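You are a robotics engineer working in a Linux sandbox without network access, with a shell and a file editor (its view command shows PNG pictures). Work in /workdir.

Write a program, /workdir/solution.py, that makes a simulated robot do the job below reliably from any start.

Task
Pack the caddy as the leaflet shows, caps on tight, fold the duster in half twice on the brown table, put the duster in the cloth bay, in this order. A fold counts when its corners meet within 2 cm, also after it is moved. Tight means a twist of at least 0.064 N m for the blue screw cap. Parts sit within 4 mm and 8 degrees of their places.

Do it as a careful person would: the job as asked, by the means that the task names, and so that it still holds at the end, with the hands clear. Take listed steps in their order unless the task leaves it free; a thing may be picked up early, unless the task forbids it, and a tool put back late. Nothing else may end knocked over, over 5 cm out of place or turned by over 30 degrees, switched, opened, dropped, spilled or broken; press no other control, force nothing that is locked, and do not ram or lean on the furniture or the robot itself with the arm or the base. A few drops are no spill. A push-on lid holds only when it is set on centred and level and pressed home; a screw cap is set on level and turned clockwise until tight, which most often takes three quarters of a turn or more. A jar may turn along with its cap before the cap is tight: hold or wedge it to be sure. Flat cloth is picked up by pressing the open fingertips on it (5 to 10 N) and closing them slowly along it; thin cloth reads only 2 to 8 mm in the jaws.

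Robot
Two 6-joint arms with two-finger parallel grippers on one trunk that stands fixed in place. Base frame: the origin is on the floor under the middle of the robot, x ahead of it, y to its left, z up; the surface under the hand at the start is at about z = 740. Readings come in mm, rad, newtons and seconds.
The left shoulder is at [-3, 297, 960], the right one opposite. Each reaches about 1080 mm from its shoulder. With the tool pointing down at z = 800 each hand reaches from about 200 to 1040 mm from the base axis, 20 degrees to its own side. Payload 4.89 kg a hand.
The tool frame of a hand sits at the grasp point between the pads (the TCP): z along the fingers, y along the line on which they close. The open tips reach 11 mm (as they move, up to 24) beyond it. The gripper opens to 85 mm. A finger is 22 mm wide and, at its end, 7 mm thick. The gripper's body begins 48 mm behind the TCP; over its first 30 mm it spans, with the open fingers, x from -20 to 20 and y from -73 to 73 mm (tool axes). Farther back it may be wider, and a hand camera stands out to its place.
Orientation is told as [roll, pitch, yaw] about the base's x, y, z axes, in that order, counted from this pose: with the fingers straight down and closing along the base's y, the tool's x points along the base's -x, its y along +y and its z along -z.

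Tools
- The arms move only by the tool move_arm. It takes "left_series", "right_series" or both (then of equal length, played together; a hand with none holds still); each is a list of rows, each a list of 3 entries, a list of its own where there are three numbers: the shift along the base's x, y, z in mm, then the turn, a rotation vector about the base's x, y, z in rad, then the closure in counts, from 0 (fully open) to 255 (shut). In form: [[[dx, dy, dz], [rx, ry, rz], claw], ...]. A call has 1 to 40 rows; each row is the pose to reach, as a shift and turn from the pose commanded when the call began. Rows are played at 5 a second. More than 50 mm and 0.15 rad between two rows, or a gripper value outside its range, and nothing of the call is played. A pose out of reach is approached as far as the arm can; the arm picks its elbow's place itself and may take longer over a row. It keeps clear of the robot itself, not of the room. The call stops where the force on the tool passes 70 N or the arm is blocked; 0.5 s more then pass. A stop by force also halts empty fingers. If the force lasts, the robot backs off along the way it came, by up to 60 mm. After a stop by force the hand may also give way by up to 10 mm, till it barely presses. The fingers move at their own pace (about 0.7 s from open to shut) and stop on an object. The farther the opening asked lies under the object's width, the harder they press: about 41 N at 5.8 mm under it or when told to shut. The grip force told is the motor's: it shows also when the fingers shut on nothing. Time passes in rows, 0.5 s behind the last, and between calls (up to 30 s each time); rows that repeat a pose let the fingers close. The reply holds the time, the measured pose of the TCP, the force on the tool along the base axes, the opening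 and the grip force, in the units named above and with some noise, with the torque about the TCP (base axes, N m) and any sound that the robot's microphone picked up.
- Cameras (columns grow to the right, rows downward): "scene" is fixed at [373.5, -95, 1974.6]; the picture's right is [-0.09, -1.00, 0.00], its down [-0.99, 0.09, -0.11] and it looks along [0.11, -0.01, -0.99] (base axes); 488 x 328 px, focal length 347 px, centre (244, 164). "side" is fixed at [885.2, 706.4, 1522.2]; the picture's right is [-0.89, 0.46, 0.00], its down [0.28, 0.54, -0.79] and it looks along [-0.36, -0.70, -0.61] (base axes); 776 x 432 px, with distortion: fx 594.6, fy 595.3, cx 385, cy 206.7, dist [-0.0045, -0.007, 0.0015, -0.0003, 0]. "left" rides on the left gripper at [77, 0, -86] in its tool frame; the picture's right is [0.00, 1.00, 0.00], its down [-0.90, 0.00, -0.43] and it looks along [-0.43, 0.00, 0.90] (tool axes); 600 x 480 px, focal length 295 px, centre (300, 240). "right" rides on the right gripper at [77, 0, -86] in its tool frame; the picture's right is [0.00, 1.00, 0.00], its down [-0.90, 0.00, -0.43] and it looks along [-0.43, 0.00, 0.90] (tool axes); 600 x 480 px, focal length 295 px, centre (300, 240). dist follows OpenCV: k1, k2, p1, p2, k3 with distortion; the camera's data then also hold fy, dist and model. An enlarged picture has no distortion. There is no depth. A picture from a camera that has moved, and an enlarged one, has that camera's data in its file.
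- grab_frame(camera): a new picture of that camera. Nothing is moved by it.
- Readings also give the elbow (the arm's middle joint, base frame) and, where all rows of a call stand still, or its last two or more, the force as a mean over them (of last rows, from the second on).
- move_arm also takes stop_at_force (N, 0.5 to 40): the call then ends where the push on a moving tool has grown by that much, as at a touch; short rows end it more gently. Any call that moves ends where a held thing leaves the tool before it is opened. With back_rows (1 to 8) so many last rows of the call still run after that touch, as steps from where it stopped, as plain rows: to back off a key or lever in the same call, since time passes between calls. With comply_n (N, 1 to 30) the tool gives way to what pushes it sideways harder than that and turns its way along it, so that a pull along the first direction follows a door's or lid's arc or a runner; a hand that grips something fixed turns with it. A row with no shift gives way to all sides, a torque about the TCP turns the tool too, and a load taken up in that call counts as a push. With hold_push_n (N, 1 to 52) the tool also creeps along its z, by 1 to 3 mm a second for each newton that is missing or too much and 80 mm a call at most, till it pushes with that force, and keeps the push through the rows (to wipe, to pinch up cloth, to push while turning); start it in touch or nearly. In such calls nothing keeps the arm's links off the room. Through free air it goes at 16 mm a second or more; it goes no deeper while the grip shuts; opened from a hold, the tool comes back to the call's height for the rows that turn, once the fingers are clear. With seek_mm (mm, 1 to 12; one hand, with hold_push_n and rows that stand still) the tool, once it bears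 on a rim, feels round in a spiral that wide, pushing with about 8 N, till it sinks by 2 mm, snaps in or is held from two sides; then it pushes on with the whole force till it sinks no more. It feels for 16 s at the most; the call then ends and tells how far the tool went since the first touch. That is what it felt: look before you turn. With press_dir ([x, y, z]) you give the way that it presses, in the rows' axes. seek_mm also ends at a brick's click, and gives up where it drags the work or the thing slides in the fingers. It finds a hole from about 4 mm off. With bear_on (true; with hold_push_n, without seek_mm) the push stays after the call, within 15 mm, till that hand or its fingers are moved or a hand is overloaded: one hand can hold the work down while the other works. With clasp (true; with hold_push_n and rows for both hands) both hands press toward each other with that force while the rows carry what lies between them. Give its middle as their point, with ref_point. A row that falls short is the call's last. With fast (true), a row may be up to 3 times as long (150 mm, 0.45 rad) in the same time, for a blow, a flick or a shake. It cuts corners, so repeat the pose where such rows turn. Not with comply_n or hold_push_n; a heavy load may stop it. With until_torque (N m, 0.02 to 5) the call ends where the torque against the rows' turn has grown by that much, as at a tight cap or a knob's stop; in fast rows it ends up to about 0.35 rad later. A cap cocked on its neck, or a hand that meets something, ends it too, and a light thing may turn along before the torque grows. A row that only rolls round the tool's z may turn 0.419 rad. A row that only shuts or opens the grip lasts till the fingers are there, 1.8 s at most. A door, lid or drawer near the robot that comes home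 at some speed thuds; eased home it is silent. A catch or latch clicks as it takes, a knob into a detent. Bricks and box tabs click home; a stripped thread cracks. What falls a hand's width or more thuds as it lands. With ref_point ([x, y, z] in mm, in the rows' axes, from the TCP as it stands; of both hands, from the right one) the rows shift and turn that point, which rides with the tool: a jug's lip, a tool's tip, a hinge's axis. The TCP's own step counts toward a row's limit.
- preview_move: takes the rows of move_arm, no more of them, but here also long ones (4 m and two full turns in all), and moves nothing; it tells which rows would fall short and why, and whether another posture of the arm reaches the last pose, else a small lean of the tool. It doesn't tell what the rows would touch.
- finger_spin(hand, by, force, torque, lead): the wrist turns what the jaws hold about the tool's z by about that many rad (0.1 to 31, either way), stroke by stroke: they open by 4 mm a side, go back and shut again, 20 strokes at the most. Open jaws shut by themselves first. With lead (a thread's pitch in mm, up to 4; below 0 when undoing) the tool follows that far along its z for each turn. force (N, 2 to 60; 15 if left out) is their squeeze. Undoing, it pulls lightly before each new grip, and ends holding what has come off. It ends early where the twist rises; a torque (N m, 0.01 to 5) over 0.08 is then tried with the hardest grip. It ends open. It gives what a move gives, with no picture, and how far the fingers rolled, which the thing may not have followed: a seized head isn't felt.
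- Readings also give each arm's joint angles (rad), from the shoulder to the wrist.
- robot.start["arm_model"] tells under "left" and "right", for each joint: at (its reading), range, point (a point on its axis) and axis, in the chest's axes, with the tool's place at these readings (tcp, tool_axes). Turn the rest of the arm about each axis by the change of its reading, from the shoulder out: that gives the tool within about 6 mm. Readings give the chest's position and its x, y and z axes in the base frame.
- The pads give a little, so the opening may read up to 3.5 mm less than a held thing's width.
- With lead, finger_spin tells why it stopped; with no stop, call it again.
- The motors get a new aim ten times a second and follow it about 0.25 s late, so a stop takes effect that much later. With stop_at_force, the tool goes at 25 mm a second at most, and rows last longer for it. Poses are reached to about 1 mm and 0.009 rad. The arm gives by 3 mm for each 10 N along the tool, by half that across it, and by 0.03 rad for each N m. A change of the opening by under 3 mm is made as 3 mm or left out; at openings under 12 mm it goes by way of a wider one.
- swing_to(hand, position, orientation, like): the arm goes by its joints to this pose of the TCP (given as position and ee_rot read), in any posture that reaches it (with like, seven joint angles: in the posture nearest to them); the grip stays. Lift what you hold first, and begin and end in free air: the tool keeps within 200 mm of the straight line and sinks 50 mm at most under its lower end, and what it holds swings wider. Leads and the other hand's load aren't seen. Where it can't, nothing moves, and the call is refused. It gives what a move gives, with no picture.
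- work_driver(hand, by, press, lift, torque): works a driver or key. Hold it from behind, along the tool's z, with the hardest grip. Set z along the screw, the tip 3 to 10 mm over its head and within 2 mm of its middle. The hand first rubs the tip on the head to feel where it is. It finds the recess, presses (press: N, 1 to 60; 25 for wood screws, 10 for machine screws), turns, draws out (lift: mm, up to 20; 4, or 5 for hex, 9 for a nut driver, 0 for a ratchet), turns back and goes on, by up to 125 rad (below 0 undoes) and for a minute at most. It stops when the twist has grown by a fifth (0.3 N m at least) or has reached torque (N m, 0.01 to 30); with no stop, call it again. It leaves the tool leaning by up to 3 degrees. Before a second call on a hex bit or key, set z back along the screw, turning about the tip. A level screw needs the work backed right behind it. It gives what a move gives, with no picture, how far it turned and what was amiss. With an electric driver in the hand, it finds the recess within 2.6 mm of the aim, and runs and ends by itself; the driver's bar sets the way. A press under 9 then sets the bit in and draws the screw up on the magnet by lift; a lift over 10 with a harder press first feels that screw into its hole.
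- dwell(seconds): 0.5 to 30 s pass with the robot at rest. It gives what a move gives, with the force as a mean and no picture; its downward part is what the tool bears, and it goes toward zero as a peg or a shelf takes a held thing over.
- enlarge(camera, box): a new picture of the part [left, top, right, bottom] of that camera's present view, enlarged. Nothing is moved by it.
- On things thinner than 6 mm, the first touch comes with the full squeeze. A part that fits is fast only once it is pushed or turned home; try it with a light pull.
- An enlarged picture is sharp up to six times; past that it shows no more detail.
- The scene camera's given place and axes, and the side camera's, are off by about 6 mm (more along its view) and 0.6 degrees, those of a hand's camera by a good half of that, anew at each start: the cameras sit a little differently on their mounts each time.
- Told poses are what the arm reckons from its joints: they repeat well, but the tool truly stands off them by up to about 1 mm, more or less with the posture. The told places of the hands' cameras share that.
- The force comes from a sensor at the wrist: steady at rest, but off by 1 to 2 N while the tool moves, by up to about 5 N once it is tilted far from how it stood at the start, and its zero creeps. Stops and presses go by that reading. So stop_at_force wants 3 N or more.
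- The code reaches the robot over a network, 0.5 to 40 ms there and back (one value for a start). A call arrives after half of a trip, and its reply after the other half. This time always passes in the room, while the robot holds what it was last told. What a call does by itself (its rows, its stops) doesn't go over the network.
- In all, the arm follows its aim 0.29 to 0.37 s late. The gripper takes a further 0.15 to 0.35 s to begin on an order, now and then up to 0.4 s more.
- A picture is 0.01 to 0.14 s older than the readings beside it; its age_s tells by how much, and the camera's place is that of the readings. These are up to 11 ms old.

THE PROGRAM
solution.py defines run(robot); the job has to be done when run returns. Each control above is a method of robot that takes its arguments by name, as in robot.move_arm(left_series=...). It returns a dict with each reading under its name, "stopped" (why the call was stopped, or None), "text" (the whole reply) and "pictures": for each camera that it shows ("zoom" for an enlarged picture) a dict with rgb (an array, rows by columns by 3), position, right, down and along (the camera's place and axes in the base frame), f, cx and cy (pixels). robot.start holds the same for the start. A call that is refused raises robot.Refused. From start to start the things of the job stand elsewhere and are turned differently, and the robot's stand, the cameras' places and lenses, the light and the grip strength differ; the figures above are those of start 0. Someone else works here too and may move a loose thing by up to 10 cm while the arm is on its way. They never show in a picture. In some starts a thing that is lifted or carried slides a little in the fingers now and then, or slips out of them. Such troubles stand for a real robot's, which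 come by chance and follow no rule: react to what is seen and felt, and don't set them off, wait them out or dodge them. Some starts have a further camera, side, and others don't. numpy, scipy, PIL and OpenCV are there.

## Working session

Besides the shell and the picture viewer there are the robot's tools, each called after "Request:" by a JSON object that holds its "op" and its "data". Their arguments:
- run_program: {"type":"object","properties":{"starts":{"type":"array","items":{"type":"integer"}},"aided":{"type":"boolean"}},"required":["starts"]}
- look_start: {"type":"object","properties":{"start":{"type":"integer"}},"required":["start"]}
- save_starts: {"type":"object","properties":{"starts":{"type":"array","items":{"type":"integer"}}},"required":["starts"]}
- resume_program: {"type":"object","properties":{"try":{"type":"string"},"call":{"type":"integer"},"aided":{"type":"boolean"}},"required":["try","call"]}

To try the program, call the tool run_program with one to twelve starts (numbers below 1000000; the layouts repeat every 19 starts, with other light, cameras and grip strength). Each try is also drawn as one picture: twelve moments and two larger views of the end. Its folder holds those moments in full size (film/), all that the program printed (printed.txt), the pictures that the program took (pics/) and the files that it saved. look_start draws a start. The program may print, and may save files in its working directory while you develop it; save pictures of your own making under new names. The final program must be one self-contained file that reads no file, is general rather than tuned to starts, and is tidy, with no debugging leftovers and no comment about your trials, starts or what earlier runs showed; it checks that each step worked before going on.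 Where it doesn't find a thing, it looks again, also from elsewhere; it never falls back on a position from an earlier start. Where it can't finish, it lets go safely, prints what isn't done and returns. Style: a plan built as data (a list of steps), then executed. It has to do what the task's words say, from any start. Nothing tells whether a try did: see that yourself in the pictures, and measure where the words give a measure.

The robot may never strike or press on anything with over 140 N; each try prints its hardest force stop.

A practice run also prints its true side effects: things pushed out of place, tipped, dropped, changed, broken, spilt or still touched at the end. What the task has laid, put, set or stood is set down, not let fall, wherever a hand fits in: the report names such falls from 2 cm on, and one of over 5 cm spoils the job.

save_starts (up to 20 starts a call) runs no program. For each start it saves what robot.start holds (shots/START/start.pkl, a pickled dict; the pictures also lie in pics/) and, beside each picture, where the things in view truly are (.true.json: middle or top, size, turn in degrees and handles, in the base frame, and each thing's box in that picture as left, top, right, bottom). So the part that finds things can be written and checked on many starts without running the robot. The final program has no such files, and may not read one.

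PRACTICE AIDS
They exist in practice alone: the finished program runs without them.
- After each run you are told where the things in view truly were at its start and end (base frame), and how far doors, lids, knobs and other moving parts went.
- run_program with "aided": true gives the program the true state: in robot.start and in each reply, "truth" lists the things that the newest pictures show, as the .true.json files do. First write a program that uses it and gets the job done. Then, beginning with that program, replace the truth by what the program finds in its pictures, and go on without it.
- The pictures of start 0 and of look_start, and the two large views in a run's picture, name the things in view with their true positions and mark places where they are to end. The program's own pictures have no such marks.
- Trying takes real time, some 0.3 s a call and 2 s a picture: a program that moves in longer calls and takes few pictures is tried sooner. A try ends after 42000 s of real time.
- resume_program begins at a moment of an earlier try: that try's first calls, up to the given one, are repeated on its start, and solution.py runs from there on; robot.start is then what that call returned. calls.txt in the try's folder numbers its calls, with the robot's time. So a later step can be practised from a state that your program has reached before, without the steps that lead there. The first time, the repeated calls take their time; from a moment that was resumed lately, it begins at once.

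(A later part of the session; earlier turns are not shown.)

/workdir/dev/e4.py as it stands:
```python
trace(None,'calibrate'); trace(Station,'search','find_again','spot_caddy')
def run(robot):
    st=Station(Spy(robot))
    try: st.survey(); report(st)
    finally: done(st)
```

```bash
cd /workdir; cat src/[1-5]*.py dev/hooks.py dev/e4.py > solution.py; python3 -c "import solution"; rm -f log.txt
```

```text
(no output)
```

Request:
{"op": "run_program", "data": {"starts": [0,7,12,10], "aided": true}}

```text
start 0: the program crashed; ended at 48 s after 16 calls; force stops 0; side effects: none; picture: runs/007_start0/film.png
truly, at the start (base frame, mm): dropper bottle middle [524.0, -175.0, 785.0], turned 159.0 degrees; red spray can middle [521.0, -246.0, 793.0], turned -53.0 degrees; dust blower middle [550.0, -386.0, 796.0], turned -77.0 degrees; polish jar middle [549.0, -483.0, 764.0], turned -93.0 degrees; swab tube middle [526.0, -563.0, 778.0], turned -131.0 degrees; soft dusting brush middle [442.0, -434.0, 759.0], turned -2.0 degrees; stiff flux brush middle [478.0, -435.0, 759.0], turned -2.0 degrees; blue screw cap middle [465.0, -153.0, 750.0], turned -114.0 degrees; red snap cap middle [433.0, -266.0, 755.0], turned -157.0 degrees; green push cap middle [587.0, -145.0, 748.0], turned 104.0 degrees; duster middle [630.0, 72.0, 741.0], its own corners [[440.0, 213.0, 742.0], [489.0, -107.0, 741.0], [809.0, -63.0, 741.0], [760.0, 256.0, 741.0]], 100% lying open; brown table top [744.0, -170.0, 740.0], turned -90.0 degrees; cloth bay top [709.0, -283.0, 746.0], turned -90.0 degrees; brush rest middle [461.0, -420.0, 749.0], turned -92.0 degrees; teal caddy middle [709.0, -360.0, 766.0], turned -90.0 degrees; label middle [652.0, 375.0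, 815.0], turned -90.0 degrees
truly, at the end (base frame, mm): dropper bottle middle [524.0, -175.0, 785.0], turned 159.0 degrees; red spray can middle [521.0, -246.0, 793.0], turned -53.0 degrees; dust blower middle [550.0, -386.0, 796.0], turned -77.0 degrees; polish jar middle [549.0, -483.0, 764.0], turned -93.0 degrees; swab tube middle [526.0, -563.0, 778.0], turned -131.0 degrees; soft dusting brush middle [442.0, -434.0, 759.0], turned -2.0 degrees; stiff flux brush middle [478.0, -435.0, 759.0], turned -2.0 degrees; blue screw cap middle [465.0, -153.0, 750.0], turned -114.0 degrees; red snap cap middle [433.0, -266.0, 755.0], turned -157.0 degrees; green push cap middle [587.0, -145.0, 748.0], turned 104.0 degrees; duster middle [630.0, 72.0, 741.0], its own corners [[440.0, 213.0, 742.0], [489.0, -107.0, 741.0], [809.0, -63.0, 741.0], [760.0, 256.0, 741.0]], 100% lying open; brown table top [744.0, -170.0, 740.0], turned -90.0 degrees; cloth bay top [709.0, -283.0, 746.0], turned -90.0 degrees; teal caddy middle [709.0, -360.0, 766.0], turned -90.0 degrees; brush rest middle [461.0, -420.0, 749.0], turned -92.0 degrees; cleaning kit leaflet middle [967.0, -317.0, 873.0], turned -92.0 degrees
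Traceback (most recent call last):
  File "solution.py", line 1026, in run
    try: st.survey(); report(st)
         ~~~~~~~~~^^
  File "solution.py", line 922, in survey
    self.calibrate_camera()
    ~~~~~~~~~~~~~~~~~~~~~^^
  File "solution.py", line 860, in calibrate_camera
    raise Failed("the views of the caddy disagree")
<run_path>.Failed: the views of the caddy disagree

start 7: the program crashed; ended at 50 s after 16 calls; force stops 0; side effects: none; picture: runs/007_start7/film.png
truly, at the start (base frame, mm): dropper bottle middle [461.0, -157.0, 785.0], turned -103.0 degrees; red spray can middle [311.0, -93.0, 793.0], turned 116.0 degrees; dust blower middle [427.0, -336.0, 796.0], turned -159.0 degrees; polish jar middle [452.0, -419.0, 764.0], turned -75.0 degrees; swab tube middle [486.0, -579.0, 778.0], turned 178.0 degrees; soft dusting brush middle [340.0, -473.0, 759.0], turned -8.0 degrees; stiff flux brush middle [376.0, -478.0, 759.0], turned -8.0 degrees; blue screw cap middle [468.0, -216.0, 750.0], turned -124.0 degrees; red snap cap middle [345.0, -271.0, 755.0], turned 174.0 degrees; green push cap middle [337.0, -332.0, 748.0], turned 151.0 degrees; duster middle [533.0, 80.0, 741.0], its own corners [[368.0, 249.0, 742.0], [367.0, -74.0, 741.0], [690.0, -82.0, 741.0], [691.0, 241.0, 741.0]], 100% lying open; brown table top [644.0, -170.0, 740.0], turned -90.0 degrees; cloth bay top [609.0, -283.0, 746.0], turned -90.0 degrees; brush rest middle [361.0, -461.0, 749.0], turned -98.0 degrees; teal caddy middle [609.0, -360.0, 766.0], turned -90.0 degrees; cleaning kit leaflet middle [830.0, -310.0, 873.0], turned -89.0 degrees
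truly, at the end (base frame, mm): dropper bottle middle [461.0, -157.0, 785.0], turned -103.0 degrees; red spray can middle [311.0, -93.0, 793.0], turned 116.0 degrees; dust blower middle [427.0, -336.0, 796.0], turned -159.0 degrees; polish jar middle [452.0, -419.0, 764.0], turned -75.0 degrees; swab tube middle [486.0, -579.0, 778.0], turned 178.0 degrees; soft dusting brush middle [340.0, -473.0, 759.0], turned -8.0 degrees; stiff flux brush middle [376.0, -478.0, 759.0], turned -8.0 degrees; blue screw cap middle [468.0, -216.0, 750.0], turned -124.0 degrees; red snap cap middle [345.0, -271.0, 755.0], turned 174.0 degrees; green push cap middle [337.0, -332.0, 748.0], turned 151.0 degrees; duster middle [533.0, 80.0, 741.0], its own corners [[368.0, 249.0, 742.0], [367.0, -74.0, 741.0], [690.0, -82.0, 741.0], [691.0, 241.0, 741.0]], 100% lying open; brown table top [644.0, -170.0, 740.0], turned -90.0 degrees; cloth bay top [609.0, -283.0, 746.0], turned -90.0 degrees; teal caddy middle [609.0, -360.0, 766.0], turned -90.0 degrees; brush rest middle [361.0, -461.0, 749.0], turned -98.0 degrees; cleaning kit leaflet middle [830.0, -310.0, 873.0], turned -89.0 degrees
Traceback (most recent call last):
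  File "solution.py", line 1026, in run
    try: st.survey(); report(st)
         ~~~~~~~~~^^
  File "solution.py", line 922, in survey
    self.calibrate_camera()
    ~~~~~~~~~~~~~~~~~~~~~^^
  File "solution.py", line 860, in calibrate_camera
    raise Failed("the views of the caddy disagree")
<run_path>.Failed: the views of the caddy disagree

start 12: the program crashed; ended at 50 s after 16 calls; force stops 0; side effects: none; picture: runs/007_start12/film.png
truly, at the start (base frame, mm): dropper bottle middle [580.0, -298.0, 785.0], turned -116.0 degrees; red spray can middle [547.0, -405.0, 793.0], turned -128.0 degrees; dust blower middle [590.0, -515.0, 796.0], turned -100.0 degrees; polish jar middle [600.0, -629.0, 764.0], turned 131.0 degrees; swab tube middle [560.0, -739.0, 778.0], turned 141.0 degrees; soft dusting brush middle [481.0, -615.0, 759.0], turned 6.0 degrees; stiff flux brush middle [517.0, -611.0, 759.0], turned 6.0 degrees; blue screw cap middle [519.0, -305.0, 750.0], turned -83.0 degrees; red snap cap middle [492.0, -727.0, 755.0], turned -5.0 degrees; green push cap middle [498.0, -472.0, 748.0], turned -100.0 degrees; duster middle [683.0, -79.0, 741.0], its own corners [[513.0, 85.0, 742.0], [521.0, -238.0, 741.0], [844.0, -237.0, 741.0], [837.0, 86.0, 741.0]], 100% lying open; brown table top [794.0, -320.0, 740.0], turned -90.0 degrees; cloth bay top [759.0, -433.0, 746.0], turned -90.0 degrees; label middle [702.0, 225.0, 815.0], turned -90.0 degrees; wire reel middle [554.0, 245.0, 750.0], turned -90.0 degrees; label feeder middle [745.0, 225.0, 777.0], turned -90.0 degrees
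truly, at the end (base frame, mm): dropper bottle middle [580.0, -298.0, 785.0], turned -116.0 degrees; red spray can middle [547.0, -405.0, 793.0], turned -128.0 degrees; dust blower middle [590.0, -515.0, 796.0], turned -100.0 degrees; polish jar middle [600.0, -629.0, 764.0], turned 131.0 degrees; swab tube middle [560.0, -739.0, 778.0], turned 141.0 degrees; soft dusting brush middle [481.0, -615.0, 759.0], turned 6.0 degrees; stiff flux brush middle [517.0, -611.0, 759.0], turned 6.0 degrees; blue screw cap middle [519.0, -305.0, 750.0], turned -83.0 degrees; red snap cap middle [492.0, -727.0, 755.0], turned -5.0 degrees; green push cap middle [498.0, -472.0, 748.0], turned -100.0 degrees; duster middle [683.0, -79.0, 741.0], its own corners [[513.0, 85.0, 742.0], [521.0, -238.0, 741.0], [844.0, -237.0, 741.0], [837.0, 86.0, 741.0]], 100% lying open; brown table top [794.0, -320.0, 740.0], turned -90.0 degrees; cloth bay top [759.0, -433.0, 746.0], turned -90.0 degrees; teal caddy middle [759.0, -510.0, 766.0], turned -90.0 degrees; brush rest middle [498.0, -598.0, 749.0], turned -84.0 degrees; cleaning kit leaflet middle [982.0, -462.0, 873.0], turned -88.0 degrees
truly, parts that move: mailer right front ear turns from 90 (shut) to 0 (open) degrees: -0 at the start, -0 to -0 on the way, -0 at the end; mailer right inner wall turns from 90 (shut) to 0 (open) degrees: 0 at the start, 0 to 0 on the way, 0 at the end
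Traceback (most recent call last):
  File "solution.py", line 1026, in run
    try: st.survey(); report(st)
         ~~~~~~~~~^^
  File "solution.py", line 922, in survey
    self.calibrate_camera()
    ~~~~~~~~~~~~~~~~~~~~~^^
  File "solution.py", line 860, in calibrate_camera
    raise Failed("the views of the caddy disagree")
<run_path>.Failed: the views of the caddy disagree

start 10: the program ran to its end; ended at 116 s after 36 calls; force stops 0; side effects: none; picture: runs/007_start10/film.png
truly, at the start (base frame, mm): dropper bottle middle [426.0, -310.0, 785.0], turned -79.0 degrees; red spray can middle [434.0, -378.0, 793.0], turned -79.0 degrees; dust blower middle [431.0, -478.0, 796.0], turned -79.0 degrees; polish jar middle [352.0, -247.0, 764.0], turned 94.0 degrees; swab tube middle [491.0, -689.0, 778.0], turned -55.0 degrees; soft dusting brush middle [352.0, -608.0, 759.0], turned -13.0 degrees; stiff flux brush middle [387.0, -616.0, 759.0], turned -13.0 degrees; blue screw cap middle [494.0, -236.0, 750.0], turned 42.0 degrees; red snap cap middle [349.0, -320.0, 755.0], turned -10.0 degrees; green push cap middle [335.0, -394.0, 748.0], turned -100.0 degrees; duster middle [554.0, -30.0, 741.0], its own corners [[378.0, 128.0, 742.0], [397.0, -195.0, 741.0], [720.0, -182.0, 741.0], [701.0, 141.0, 741.0]], 100% lying open; brown table top [644.0, -270.0, 740.0], turned -90.0 degrees; cloth bay top [609.0, -383.0, 746.0], turned -90.0 degrees; brush rest middle [373.0, -597.0, 749.0], turned -103.0 degrees; teal caddy middle [609.0, -460.0, 766.0], turned -90.0 degrees; label middle [552.0, 275.0, 815.0], turned -90.0 degrees
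truly, at the end (base frame, mm): dropper bottle middle [426.0, -310.0, 785.0], turned -79.0 degrees; red spray can middle [434.0, -378.0, 793.0], turned -79.0 degrees; dust blower middle [431.0, -478.0, 796.0], turned -79.0 degrees; polish jar middle [352.0, -247.0, 764.0], turned 94.0 degrees; swab tube middle [491.0, -689.0, 778.0], turned -55.0 degrees; soft dusting brush middle [352.0, -608.0, 759.0], turned -13.0 degrees; stiff flux brush middle [387.0, -616.0, 759.0], turned -13.0 degrees; blue screw cap middle [494.0, -236.0, 750.0], turned 42.0 degrees; red snap cap middle [349.0, -320.0, 755.0], turned -10.0 degrees; green push cap middle [335.0, -394.0, 748.0], turned -100.0 degrees; duster middle [554.0, -30.0, 741.0], its own corners [[378.0, 128.0, 742.0], [397.0, -195.0, 741.0], [720.0, -182.0, 741.0], [701.0, 141.0, 741.0]], 100% lying open; brown table top [644.0, -270.0, 740.0], turned -90.0 degrees; cloth bay top [609.0, -383.0, 746.0], turned -90.0 degrees; label middle [552.0, 275.0, 815.0], turned -90.0 degrees; wire reel middle [404.0, 295.0, 750.0], turned -90.0 degrees; mailer right inner wall middle [456.0, 411.0, 741.0], turned to 0.0 degrees (shut 90.0, open 0.0)
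truly, parts that move: mailer right inner wall turns from 90 (shut) to 0 (open) degrees: 0 at the start, 0 to 0 on the way, 0 at the end
```

```bash
cd /workdir; for d in $(ls -d runs/* | tail -4); do echo == $d; cut -c1-220 $d/log.txt | grep -v " search "; done
```

```text
== runs/007_start0
[0 0s] spot_caddy -> P([ 700.65 -358.4   740.  ] ax [0. 0. 1.])  
[3 7s]     enlarge {} ->  ['1.73 times; it has an f, cx and cy of its own']
[3 7s] calibrate -> ([ 0.   -0.   -0.   -1.1   4.76  0.83], P([ 709.68 -361.51  734.59] ax [0. 0. 1.]), 0.20)  
[5 14s]     enlarge {} ->  ['1.57 times; it has an f, cx and cy of its own']
[5 14s] calibrate -> ([4.77 1.54 2.19 1.63 0.7  0.31], P([ 708.02 -364.44  735.52] ax [0. 0. 1.]), 0.48)  
[7 19s]     enlarge {} ->  ['1.50 times; it has an f, cx and cy of its own']
[7 19s] calibrate -> ([ 4.9   0.95 -1.61 -0.17  4.4  -4.91], P([ 707.98 -362.52  738.49] ax [0. 0. 1.]), 0.59)  
[10 29s]     enlarge {} ->  ['1.63 times; it has an f, cx and cy of its own']
[10 29s] calibrate -> ([-1.56  1.74 -7.47 -0.2  11.76 -6.74], P([ 705.03 -360.03  741.33] ax [0. 0. 1.]), 1.03)  
[12 36s]     enlarge {} ->  ['2.24 times; it has an f, cx and cy of its own']
[12 36s] calibrate -> ([ 1.34 -2.41 -8.19 -4.53  6.44 -2.31], P([ 706.19 -359.82  741.23] ax [0. 0. 1.]), 1.52)  
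[15 46s]     move_arm {'stop_at_force': 3.5} -> stopped in row 12 (right hand): the force on the tool changed by as much as was asked; the commanded pose now   [ 673.  -406.3  787.9] F [0.4 0.2 0.3] Tz 0.02 w 0.00
[16 48s] calibrate -> ([-2.53 -3.97 -9.44 -5.98  9.86  0.58], P([ 706.49 -360.47  739.82] ax [0. 0. 1.]), 1.41)  
[16 48s] END real 74s
== runs/007_start10
[0 0s] spot_caddy -> P([ 615.34 -458.52  740.  ] ax [0. 0. 1.])  
[1 4s]     move_arm {} ->  ['head pan, tilt: [-0.443, 0.988]'] [ 420.3  380.6 1069.9] F [-0.1 -0.2  0. ] Tz 0.01 w 85.10
[2 7s]     move_arm {} ->  ['head pan, tilt: [-0.443, 0.988]'] [ 614.4 -518.7  956.9] F [-0.5  0.2  0.5] Tz 0.01 w 85.10
[3 7s]     enlarge {} ->  ['1.73 times; it has an f, cx and cy of its own']
[3 7s] calibrate -> ([ 0.   -0.    0.   -0.2   3.26  0.79], P([ 610.2  -461.76  737.38] ax [0. 0. 1.]), 0.23)  
[4 14s]     move_arm {} ->  ['head pan, tilt: [-0.443, 0.988]'] [ 609.4 -517.8  912.6] F [-1.1  0.7  2.3] Tz 0.09 w 85.10
[5 14s]     enlarge {} ->  ['1.57 times; it has an f, cx and cy of its own']
[5 14s] calibrate -> ([ 1.44  0.81  1.    1.65  4.   -3.92], P([ 608.32 -463.19  737.47] ax [0. 0. 1.]), 0.46)  
[6 19s]     move_arm {} ->  ['head pan, tilt: [-0.443, 0.988]'] [ 578.3 -541.9  912.6] F [-0.4  0.8  0.2] Tz -0.03 w 85.10
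[7 19s]     enlarge {} ->  ['1.42 times; it has an f, cx and cy of its own']
[7 19s] calibrate -> ([ 1.91 -0.4   0.85  0.53  5.13 -7.39], P([ 608.06 -463.3   737.2 ] ax [0. 0. 1.]), 0.39)  
[8 28s]     move_arm {} ->  ['head pan, tilt: [-0.443, 0.988]'] [ 581.9 -523.6  912.6] F [-1.4  0.3  0.7] Tz 0.00 w 85.10
[9 29s]     move_arm {} ->  ['head pan, tilt: [-0.443, 0.988]'] [ 581.7 -523.5  912.5] F [-1.5  0.8  0.3] Tz -0.03 w 85.10
[10 29s]     enlarge {} ->  ['1.64 times; it has an f, cx and cy of its own']
[10 29s] calibrate -> ([ 0.62 -0.52 -1.8  -0.08  3.88 -3.55], P([ 608.11 -461.59  739.3 ] ax [0. 0. 1.]), 0.41)  
[11 36s]     move_arm {} ->  ['head pan, tilt: [-0.443, 0.988]'] [ 608.9 -482.2  914.7] F [-1.7  0.5  1.5] Tz 0.14 w 85.10
[12 36s]     enlarge {} ->  ['2.23 times; it has an f, cx and cy of its own']
[12 36s] calibrate -> ([ 1.01 -1.17 -1.43 -0.6   3.14 -2.68], P([ 608.39 -461.46  739.09] ax [0. 0. 1.]), 0.30)  
[13 42s]     move_arm {} ->  ['head pan, tilt: [-0.443, 0.988]'] [ 574.4 -506.9  833.9] F [-0.5  0.1  0.4] Tz 0.01 w 0.00
[14 44s]     move_arm {} ->  ['head pan, tilt: [-0.443, 0.988]'] [ 574.4 -507.7  794.4] F [-0.4  0.2  0.9] Tz 0.01 w 0.00
[15 46s]     move_arm {'stop_at_force': 3.5} -> stopped in row 10 (right hand): the force on the tool changed by as much as was asked; the commanded pose now  ['head pan, tilt: [-0.443, 0.988]'] [ 574.1 -507.7  787.7] F 
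[16 47s]     move_arm {} ->  ['head pan, tilt: [-0.443, 0.988]'] [ 574.4 -507.9  854.2] F [-0.2  0.1  0. ] Tz -0.02 w 0.00
[16 47s] calibrate -> ([ 1.09 -0.9  -1.83 -0.47  3.11 -3.02], P([ 608.22 -461.33  739.58] ax [0. 0. 1.]), 0.25)  
[17 51s]     move_arm {} ->  ['head pan, tilt: [-0.443, 0.988]'] [ 456.7 -531.7 1020.7] F [0.7 0.2 0. ] Tz -0.01 w 84.70
[19 54s]     move_arm {} ->  ['head pan, tilt: [-0.443, 0.988]'] [ 455.2 -271.9 1020.3] F [-0.2 -0.1  0. ] Tz 0.00 w 84.70
[21 59s]     move_arm {} ->  ['head pan, tilt: [-0.443, 0.988]'] [ 458.2 -455.8  992.8] F [-0.7  0.4  1.2] Tz 0.03 w 84.70
[23 72s]     move_arm {} ->  ['head pan, tilt: [-0.443, 0.988]'] [ 456.  -532.3 1020.4] F [-0.1  0.3  0. ] Tz 0.00 w 84.70
[25 76s]     move_arm {} ->  ['head pan, tilt: [-0.443, 0.988]'] [ 455.2 -272.  1020.3] F [ 0.  -0.3  0.2] Tz 0.01 w 84.70
[27 86s]     move_arm {} ->  ['head pan, tilt: [-0.443, 0.988]'] [ 458.6 -455.7  992.7] F [-0.4  0.2  1.3] Tz 0.02 w 84.70
[29 98s]     move_arm {} ->  ['head pan, tilt: [-0.443, 0.988]'] [ 589.  -521.9 1039.5] F [-0.2 -0.2  0.4] Tz -0.01 w 84.70
[31 108s]     move_arm {} ->  ['head pan, tilt: [-0.443, 0.988]'] [ 469.3 -131.7 1057. ] F [-0.7  0.1  0. ] Tz -0.01 w 84.70
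[32 108s] find_again polish jar -> None true [352.0, -247.0, 764.0] t0 (18.0s)
[33 113s]     move_arm {} ->  ['head pan, tilt: [-0.443, 0.988]'] [ 456.1 -532.1 1021.1] F [-0.3  0.4  0.9] Tz 0.01 w 84.70
[35 116s]     move_arm {} ->  ['head pan, tilt: [-0.443, 0.988]'] [ 455.5 -272.1 1020.2] F [-0.8 -0.4  0.4] Tz -0.01 w 84.70
[36 116s] find_again dropper bottle -> None true [426.0, -310.0, 785.0] t0 (1.2s)
[36 116s] caddy [ 608.22 -461.33  739.58] yaw 0.27 wall -259.00 mount [ 1.09 -0.9  -1.83 -0.47  3.11 -3.02] true bay [609.0, -383.0, 746.0]
[36 116s]    spray can [ 433.61 -379.59  792.58] err [-0.39 -1.59 -0.42]
[36 116s]    dust blower [ 431.32 -478.84  795.58] err [ 0.32 -0.84 -0.42]
[36 116s]    swab tube [ 491.7  -690.14  778.08] err [ 0.7  -1.14  0.08]
[36 116s]    polish jar [ 353.52 -249.34  763.58] err [ 1.52 -2.34 -0.42]
[36 116s]    dropper bottle [ 279.61 -663.23  758.58] err [-146.39 -353.23  -26.42]
[36 116s]    red cap [ 348.93 -321.3   755.08] err [-0.07 -1.3   0.08]
[36 116s]    green cap [ 335.11 -395.94  747.58] err [ 0.11 -1.94 -0.42]
[36 116s]    blue brush [ 352.48 -608.28  758.58] err [ 0.48 -0.28 -0.42]
[36 116s]    black brush [ 290.12 -617.8   747.58] err [-96.88  -1.8  -11.42]
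[36 116s]    blue cap [ 493.37 -236.43  750.08] err [-0.63 -0.43  0.08]
[36 116s] END real 189s
== runs/007_start12
[0 0s] spot_caddy -> P([ 773.25 -509.88  740.  ] ax [0. 0. 1.])  
[3 10s]     enlarge {} ->  ['1.74 times; it has an f, cx and cy of its own']
[3 10s] calibrate -> ([-0.   -0.   -0.    1.16  0.38  0.18], P([ 759.52 -506.03  742.67] ax [0. 0. 1.]), 0.21)  
[5 17s]     enlarge {} ->  ['1.57 times; it has an f, cx and cy of its own']
[5 17s] calibrate -> ([-1.91  1.47  0.55  2.23 -1.02 -0.57], P([ 759.9  -509.38  743.02] ax [0. 0. 1.]), 0.21)  
[7 22s]     enlarge {} ->  ['1.45 times; it has an f, cx and cy of its own']
[7 22s] calibrate -> ([-3.16 -1.76  2.98  1.16 -0.8  -2.95], P([ 758.74 -509.34  739.99] ax [0. 0. 1.]), 0.40)  
[10 32s]     enlarge {} ->  ['1.63 times; it has an f, cx and cy of its own']
[10 32s] calibrate -> ([-1.57 -5.02  5.76 -0.65 -3.38 -1.58], P([ 759.68 -510.9   737.08] ax [0. 0. 1.]), 0.69)  
[12 39s]     enlarge {} ->  ['2.23 times; it has an f, cx and cy of its own']
[12 39s] calibrate -> ([-3.73 -3.33  6.06  1.28 -0.27 -8.06], P([ 757.99 -511.84  737.81] ax [0. 0. 1.]), 0.82)  
[15 48s]     move_arm {'stop_at_force': 3.5} -> stopped in row 9 (right hand): the force on the tool changed by as much as was asked; the commanded pose now l  [ 724.7 -558.4  788.2] F [0.6 1.1 0.8] Tz 0.01 w 0.00
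[16 50s] calibrate -> ([ -1.46  -1.16   5.44   3.46  -1.8  -13.98], P([ 757.08 -511.52  740.07] ax [0. 0. 1.]), 1.21)  
[16 50s] END real 76s
== runs/007_start7
[0 0s] spot_caddy -> P([ 607.03 -384.33  740.  ] ax [0. 0. 1.])  
[3 8s]     enlarge {} ->  ['1.73 times; it has an f, cx and cy of its own']
[3 8s] calibrate -> ([-0.   -0.    0.   -0.39  2.83  0.75], P([ 608.82 -354.98  742.48] ax [0. 0. 1.]), 0.23)  
[5 15s]     enlarge {} ->  ['1.57 times; it has an f, cx and cy of its own']
[5 15s] calibrate -> ([-3.57  2.42  0.72  1.87  4.09 -2.73], P([ 607.47 -359.67  743.46] ax [0. 0. 1.]), 0.52)  
[7 20s]     enlarge {} ->  ['1.47 times; it has an f, cx and cy of its own']
[7 20s] calibrate -> ([-2.58 -1.21  2.85  0.56  0.49 -0.96], P([ 607.72 -359.97  739.98] ax [0. 0. 1.]), 0.26)  
[10 31s]     enlarge {} ->  ['1.63 times; it has an f, cx and cy of its own']
[10 31s] calibrate -> ([-2.85 -4.5   5.15 -1.72 -0.5  -1.45], P([ 607.94 -361.15  738.02] ax [0. 0. 1.]), 0.54)  
[12 39s]     enlarge {} ->  ['2.23 times; it has an f, cx and cy of its own']
[12 39s] calibrate -> ([-3.65 -5.64  6.87 -2.    0.36 -5.13], P([ 607.56 -361.8   736.51] ax [0. 0. 1.]), 0.82)  
[15 49s]     move_arm {'stop_at_force': 3.5} -> stopped in row 8 (right hand): the force on the tool changed by as much as was asked; the commanded pose now l  [ 573.8 -407.8  787.5] F [-0.2  0.2  0.6] Tz 0.00 w 0.00
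[16 50s] calibrate -> ([ -3.    -4.18   6.53  -0.26   0.28 -10.83], P([ 606.01 -361.42  739.37] ax [0. 0. 1.]), 1.33)  
[16 50s] END real 75s
```

```bash
cd /workdir; ls; wc -l src/*.py dev/*.py tools/*.py; cat src/10_base.py src/20_shapes.py
```

```text
dev
pics
runs
shots
solution.py
src
start0
tools
view
  120 src/10_base.py
  180 src/20_shapes.py
  234 src/30_vision.py
  160 src/40_motion.py
  259 src/50_station.py
   24 dev/colstat.py
   10 dev/e1.py
   26 dev/e2.py
   28 dev/e3.py
    5 dev/e4.py
   64 dev/geo.py
   69 dev/hooks.py
   42 dev/mini.py
   17 dev/prof.py
    7 dev/prof2.py
   47 dev/prof3.py
   19 dev/prof4.py
   15 dev/t1.py
   14 tools/mont.py
   17 tools/truth.py
 1357 total
"""Pack the cleaning caddy as its leaflet shows, fold the duster twice and lay it in the cloth bay.

Lengths are in mm, forces in N, angles in rad unless a name says otherwise. The job is the list PLAN
at the end of this file; run() works through it, and every step checks its own result.
"""
import itertools
import math
from dataclasses import dataclass, field

import cv2
import numpy as np
from scipy.optimize import least_squares
from scipy.spatial.transform import Rotation

EX, EY, EZ = np.eye(3)
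DOWN = np.diag([-1.0, 1.0, -1.0])  # tool axes with the fingers down, closing along y
TABLE_Z = 740.0                    # nominal height of the table; the survey measures it


class Failed(Exception):
    """A step did not work out."""


# ------------------------------------------------------------------------------------ geometry

def unit(v):
    v = np.asarray(v, float)
    return v / np.maximum(np.linalg.norm(v, axis=-1, keepdims=True), 1e-12)


def norm(v):
    return float(np.linalg.norm(v))


def turn(rotvec):
    return Rotation.from_rotvec(rotvec).as_matrix()


def rotvec(matrix):
    return Rotation.from_matrix(matrix).as_rotvec()


def swing(a, b):
    """The shortest rotation that takes direction a to direction b."""
    axis = np.cross(a, b)
    return turn(unit(axis) * math.atan2(norm(axis), np.dot(a, b)))


def degrees_between(a, b):
    return math.degrees(math.atan2(norm(np.cross(a, b)), np.dot(a, b)))


def tool_axes(yaw_deg, lean_deg=0.0):
    """Tool pointing down, leaned about its closing line, then turned about the vertical."""
    return turn(EZ * math.radians(yaw_deg)) @ turn(EY * math.radians(lean_deg)) @ DOWN


def frame_along(axis):
    """Axes with z along the given direction and a level y."""
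    y = unit(np.cross(EZ, axis)) if abs(axis[2]) < 0.5 else swing(EZ, axis)[:, 1]
    return np.c_[np.cross(y, axis), y, axis]


def heading(angle_deg):
    return np.array([math.cos(math.radians(angle_deg)), math.sin(math.radians(angle_deg)), 0.0])


@dataclass
class Pose:
    p: np.ndarray
    R: np.ndarray = field(default_factory=lambda: np.eye(3))

    def __matmul__(self, other):
        return Pose(self.p + self.R @ other.p, self.R @ other.R)

    @property
    def axis(self):
        return self.R[:, 2]

    def inverse(self):
        return Pose(-self.R.T @ self.p, self.R.T)

    def out(self, points):
        return np.asarray(points, float) @ self.R.T + self.p

    def into(self, points):
        return (np.asarray(points, float) - self.p) @ self.R

    def shifted(self, by):
        return Pose(self.p + by, self.R)

    def raised(self, by):
        return self.shifted(EZ * by)

    def turned(self, matrix, pivot):
        return Pose(pivot + matrix @ (self.p - pivot), matrix @ self.R)


def box_distance(points, low, high):
    """Signed distance of points from an axis-parallel box."""
    q = np.maximum(np.subtract(low, points), np.subtract(points, high))
    return np.linalg.norm(np.maximum(q, 0), axis=-1) + np.minimum(q.max(axis=-1), 0)


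def circle(centre, radius, count):
    """Points and tangents of a level circle."""
    a = np.linspace(0, 2 * math.pi, count, endpoint=False)
    c, s, zero = np.cos(a), np.sin(a), np.zeros(count)
    return np.c_[c, s, zero] * radius + centre, np.c_[-s, c, zero]


def line(a, b, count):
    """Points and tangents of a straight edge, short of its ends."""
    a, b = np.array(a, float), np.array(b, float)
    return a + (np.arange(count)[:, None] + 0.5) / count * (b - a), np.tile(unit(b - a), (count, 1))


def stack(curves):
    return np.vstack([c[0] for c in curves]), np.vstack([c[1] for c in curves])


# -------------------------------------------------------------------------------------- shapes

class Lathe:
    """A round part. Its outline lists (height, radius, colour of the band that begins there, sharp edge)."""

    def __init__(self, *outline):
        rows = [(0.0, 0.0, outline[0][2], False), *outline, (outline[-1][0], 0.0, None, False)]
        self.z, self.r = (np.array([row[i] for row in rows], float) for i in (0, 1))
        self.colours, self.sharp = [row[2] for row in rows[:-1]], [row[3] for row in rows]
        self.dz, self.dr = np.diff(self.z), np.diff(self.r)
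        self.height, self.radius = self.z[-1], self.r.max()
        self.skin = self._skin()
        heights = np.linspace(0, self.height, int(self.height / 8) + 2)
        self.rings = np.vstack([circle(EZ * z, self.radius_at(np.clip(z, 0.1, self.height - 0.1)), 10)[0] for z in heights])

    def _skin(self):
        """Points spread over the coloured surface, with their normals, areas and colours."""
        points, normals, areas, colours = [], [], [], []
        for i, colour in enumerate(self.colours):
            length = math.hypot(self.dz[i], self.dr[i])
            if colour is None or length < 2.5:
                continue
            rings = max(1, round(length / 11))
            for t in (np.arange(rings) + 0.5) / rings:
                radius = self.r[i] + t * self.dr[i]
                count = max(6, round(radius * 0.7))
                ring, _ = circle(np.zeros(3), 1.0, count)
                points.append(ring * radius * 0.92 + EZ * (self.z[i] + t * self.dz[i]))
                normals.append((ring * self.dz[i] - EZ * self.dr[i]) / length)
                areas += [radius * length / rings / count] * count
                colours += [colour] * count
        return np.vstack(points), np.vstack(normals), np.array(areas), np.array(colours)

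    def radius_at(self, z):
        return np.interp(z, self.z + np.arange(len(self.z)) * 1e-6, self.r, left=-1.0, right=-1.0)

    def distance(self, points):
        """Signed distance of points (in the part's frame) from its surface."""
        rho, z = np.hypot(points[..., 0], points[..., 1]), points[..., 2]
        result = np.maximum(rho - self.radius, np.maximum(-z, z - self.height))
        near = result < 60
        rho, z, nearest = rho[near], z[near], np.inf
        for z0, r0, dz, dr in zip(self.z, self.r, self.dz, self.dr):
            t = np.clip(((z - z0) * dz + (rho - r0) * dr) / (dz * dz + dr * dr), 0, 1)
            nearest = np.minimum(nearest, np.hypot(z - z0 - t * dz, rho - r0 - t * dr))
        result[near] = np.where(rho < self.radius_at(z), -nearest, nearest)
        return result

    def hides(self, points, eye, margin):
        """Which points lie behind the part (grown by margin) as seen from eye."""
        ray = eye - points
        closest = ((EZ * self.height / 2 - points) * unit(ray)).sum(axis=1)
        span = math.hypot(self.height / 2, self.radius) + 2
        start, end = np.maximum(closest - span, 1.0), np.maximum(closest + span, 1.0)
        steps = start[:, None] + (end - start)[:, None] * np.linspace(0, 1, 48) ** 1.3
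        probe = points[:, None] + unit(ray)[:, None] * steps[..., None]
        radius = self.radius_at(probe[..., 2])
        return ((radius > 0) & (np.hypot(probe[..., 0], probe[..., 1]) < radius + margin)).any(axis=1)

    def contour(self, eye):
        """Points and tangents of the edges that show from eye."""
        rho, azimuth = max(math.hypot(eye[0], eye[1]), 1e-6), math.atan2(eye[1], eye[0])
        curves = []
        for i in np.flatnonzero(self.dz > 2):
            cosine = (self.r[i] + self.dr[i] / self.dz[i] * (eye[2] - self.z[i])) / rho
            for sign in (-1, 1) if abs(cosine) < 1 else ():
                a = azimuth + sign * math.acos(cosine)
                ends = [(self.r[j] * math.cos(a), self.r[j] * math.sin(a), self.z[j]) for j in (i, i + 1)]
                curves.append(line(*ends, max(2, int(self.dz[i] / 2))))
        for i in range(1, len(self.z) - 1):
            points, tangents = circle(EZ * self.z[i], self.r[i], int(np.clip(self.r[i] * 3, 20, 64)))
            outward = points[:, :2] @ eye[:2] / self.r[i] - self.r[i]
            below, above = (self.dz[j] * outward - self.dr[j] * (eye[2] - self.z[i]) > 0 for j in (i - 1, i))
            keep = (below | above) if self.sharp[i] else (below ^ above)
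            curves.append((points[keep], tangents[keep]))
        points, tangents = stack(curves)
        keep = ~self.hides(points, eye, -0.4)
        return points[keep], tangents[keep]


class Caddy:
    """The caddy in its own frame: origin on the table under its middle, y toward the cloth bay."""
    HALF_X, HALF_Y, DIVIDE_Y = 105.0, 180.0, -26.0
    BAY_Z, DECK_Z, RIM_Z, SOCKET_Z = 6.0, 24.0, 34.0, 52.0
    WALL = 4.0
    BAY = np.array([0.0, 77.0, BAY_Z])
    #         name: (x, y, radius, height of the mouth, height of the floor)
    SEATS = {
        "far right": (68.0, -140.0, 16.6, DECK_Z, 6.0),
        "middle right": (0.0, -140.0, 25.6, DECK_Z, 6.0),
        "middle left": (0.0, -68.0, 19.6, DECK_Z, 6.0),
        "near right": (-68.0, -140.0, 23.1, DECK_Z, 6.0),
        "near left": (-68.0, -68.0, 19.6, DECK_Z, 6.0),
        "right socket": (70.0, -92.0, 7.5, SOCKET_Z, 6.0),
        "left socket": (70.0, -48.0, 7.5, SOCKET_Z, 6.0),
    }
    SOCKET_RADIUS = 11.5

    def contour(self, eye):
        x, y, d = self.HALF_X, self.HALF_Y, self.DIVIDE_Y
        curves = [circle(np.array([sx, sy, mouth]), r, int(2 * r + 12)) for sx, sy, r, mouth, _ in self.SEATS.values()]
        curves.append(line((-x, -y, self.DECK_Z), (x, -y, self.DECK_Z), 36))
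        curves += [line((s, -y, self.DECK_Z), (s, d - 12, self.DECK_Z), 24) for s in (-x, x)]
        points, tangents = stack(curves)
        keep = ~self.hides(points + EZ, eye, 0.5) | (points[:, 2] > self.RIM_Z)
        return points[keep], tangents[keep]

    def hides(self, points, eye, margin):
        ray = unit(eye - points)
        probe = points[:, None] + ray[:, None] * np.arange(1.0, 70.0, 2.0)[:, None]
        return (self.distance(probe) < margin).any(axis=1)

    def floor(self, points):
        """Height of what lies under points: the table, the deck or the floor of the bay."""
        inside = (np.abs(points[..., 0]) < self.HALF_X) & (np.abs(points[..., 1]) < self.HALF_Y)
        return inside * np.where(points[..., 1] < self.DIVIDE_Y, self.DECK_Z, self.BAY_Z)

    def distance(self, points):
        x, y, d, t = self.HALF_X, self.HALF_Y, self.DIVIDE_Y, self.WALL
        boxes = [((-x, -y, 0), (x, d, self.DECK_Z)), ((-x, d, 0), (x, y, self.BAY_Z)),
                 ((-x, d, 0), (x, d + t, self.RIM_Z)), ((-x, y - t, 0), (x, y, self.RIM_Z)),
                 ((-x, d, 0), (t - x, y, self.RIM_Z)), ((x - t, d, 0), (x, y, self.RIM_Z))]
        nearest = np.min([box_distance(points, *box) for box in boxes], axis=0)
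        for sx, sy, _, mouth, _ in self.SEATS.values():
            if mouth > self.DECK_Z:
                side = np.hypot(points[..., 0] - sx, points[..., 1] - sy) - self.SOCKET_RADIUS
                nearest = np.minimum(nearest, np.maximum(side, points[..., 2] - mouth))
        return nearest


CADDY = Caddy()


@dataclass
class Part:
    """A loose part: its shape, how it is gripped, and where it is now (pose of its foot, if known)."""
    shape: Lathe
    grip_at: float        # height on the part at which the pads bear
    toe: float            # the fingers stay this far above its foot
    squeeze: float        # the jaws are told to close this far under its width
    give: float = 2.0     # the opening may read this far under its width
    stands: bool = True   # how it waits on the table: standing or lying
    pose: Pose = None
    packed: bool = False

    @property
    def width(self):
        return 2 * float(self.shape.radius_at(self.grip_at))


def make_parts():
    """The parts in the order in which they are searched for: tall ones first, as they hide others."""
    def brush(handle, bristles, spread):
        return Lathe((0, 5.8, handle, 0), (1.7, 7, handle, 0), (92, 7, "grey", 1), (114, 7, bristles, 1),
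                     (140, spread, None, 0))

    can = Lathe((0, 20.5, "red", 0), (2.5, 22.5, "red", 0), (82, 22.5, None, 1), (84, 21.5, "grey", 0),
                (84, 19.6, "grey", 0), (88, 19.2, "grey", 1), (94, 12.8, "grey", 0), (98, 5, None, 0), (106, 5, "grey", 1))
    blower = Lathe((0, 18.3, "orange", 0), (1, 19, "orange", 0), (20, 19, "orange", 0), (33, 24.8, "orange", 0),
                   (45.5, 27, "orange", 0), (58, 25, "orange", 0), (70, 17, "orange", 0), (78.5, 6.5, None, 0),
                   (78.5, 4.5, None, 1), (112, 1.8, None, 0))
    tube = Lathe((0, 15.3, "green", 0), (0.7, 16, "green", 0), (66, 16, None, 1), (66, 13.8, "green", 0),
                 (74, 13.8, None, 1), (74, 12, None, 0), (77, 12, "grey", 0))
    jar = Lathe((0, 23.7, "yellow", 0), (1.3, 25, "yellow", 0), (36.5, 25.1, "dark", 1), (48, 25, "dark", 1))
    bottle = Lathe((0, 18, "grey", 0), (1, 19, "grey", 0), (60, 19, "grey", 1), (64, 18.7, "grey", 0), (71, 14.7, "grey", 0),
                   (75.5, 7.3, "grey", 0), (82, 7.3, "grey", 0), (85, 3, None, 0), (89.5, 3, None, 0))
    return {
        "spray can": Part(can, 64, 30, 8),
        "dust blower": Part(blower, 46, 26, 12, give=13),
        "swab tube": Part(tube, 48, 26, 8),
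        "polish jar": Part(jar, 37, 22, 8),
        "dropper bottle": Part(bottle, 46, 26, 8, give=5),
        "red cap": Part(Lathe((0, 22, "red", 0), (28.5, 22, "red", 0), (31, 21, "red", 1)), 18, 4, 8, give=6),
        "green cap": Part(Lathe((0, 17, "green", 0), (14, 17, "green", 0), (16, 16.2, "green", 1)), 10, 2.5, 8),
        "blue brush": Part(brush("blue", None, 10.5), 68, 52, 8, stands=False),
        "black brush": Part(brush("dark", "dark", 7.7), 68, 52, 8, stands=False),
        "blue cap": Part(Lathe((0, 12.2, "blue", 0), (17.5, 12.3, "blue", 0), (21, 11, "blue", 1)), 12, 3, 8),
    }
```

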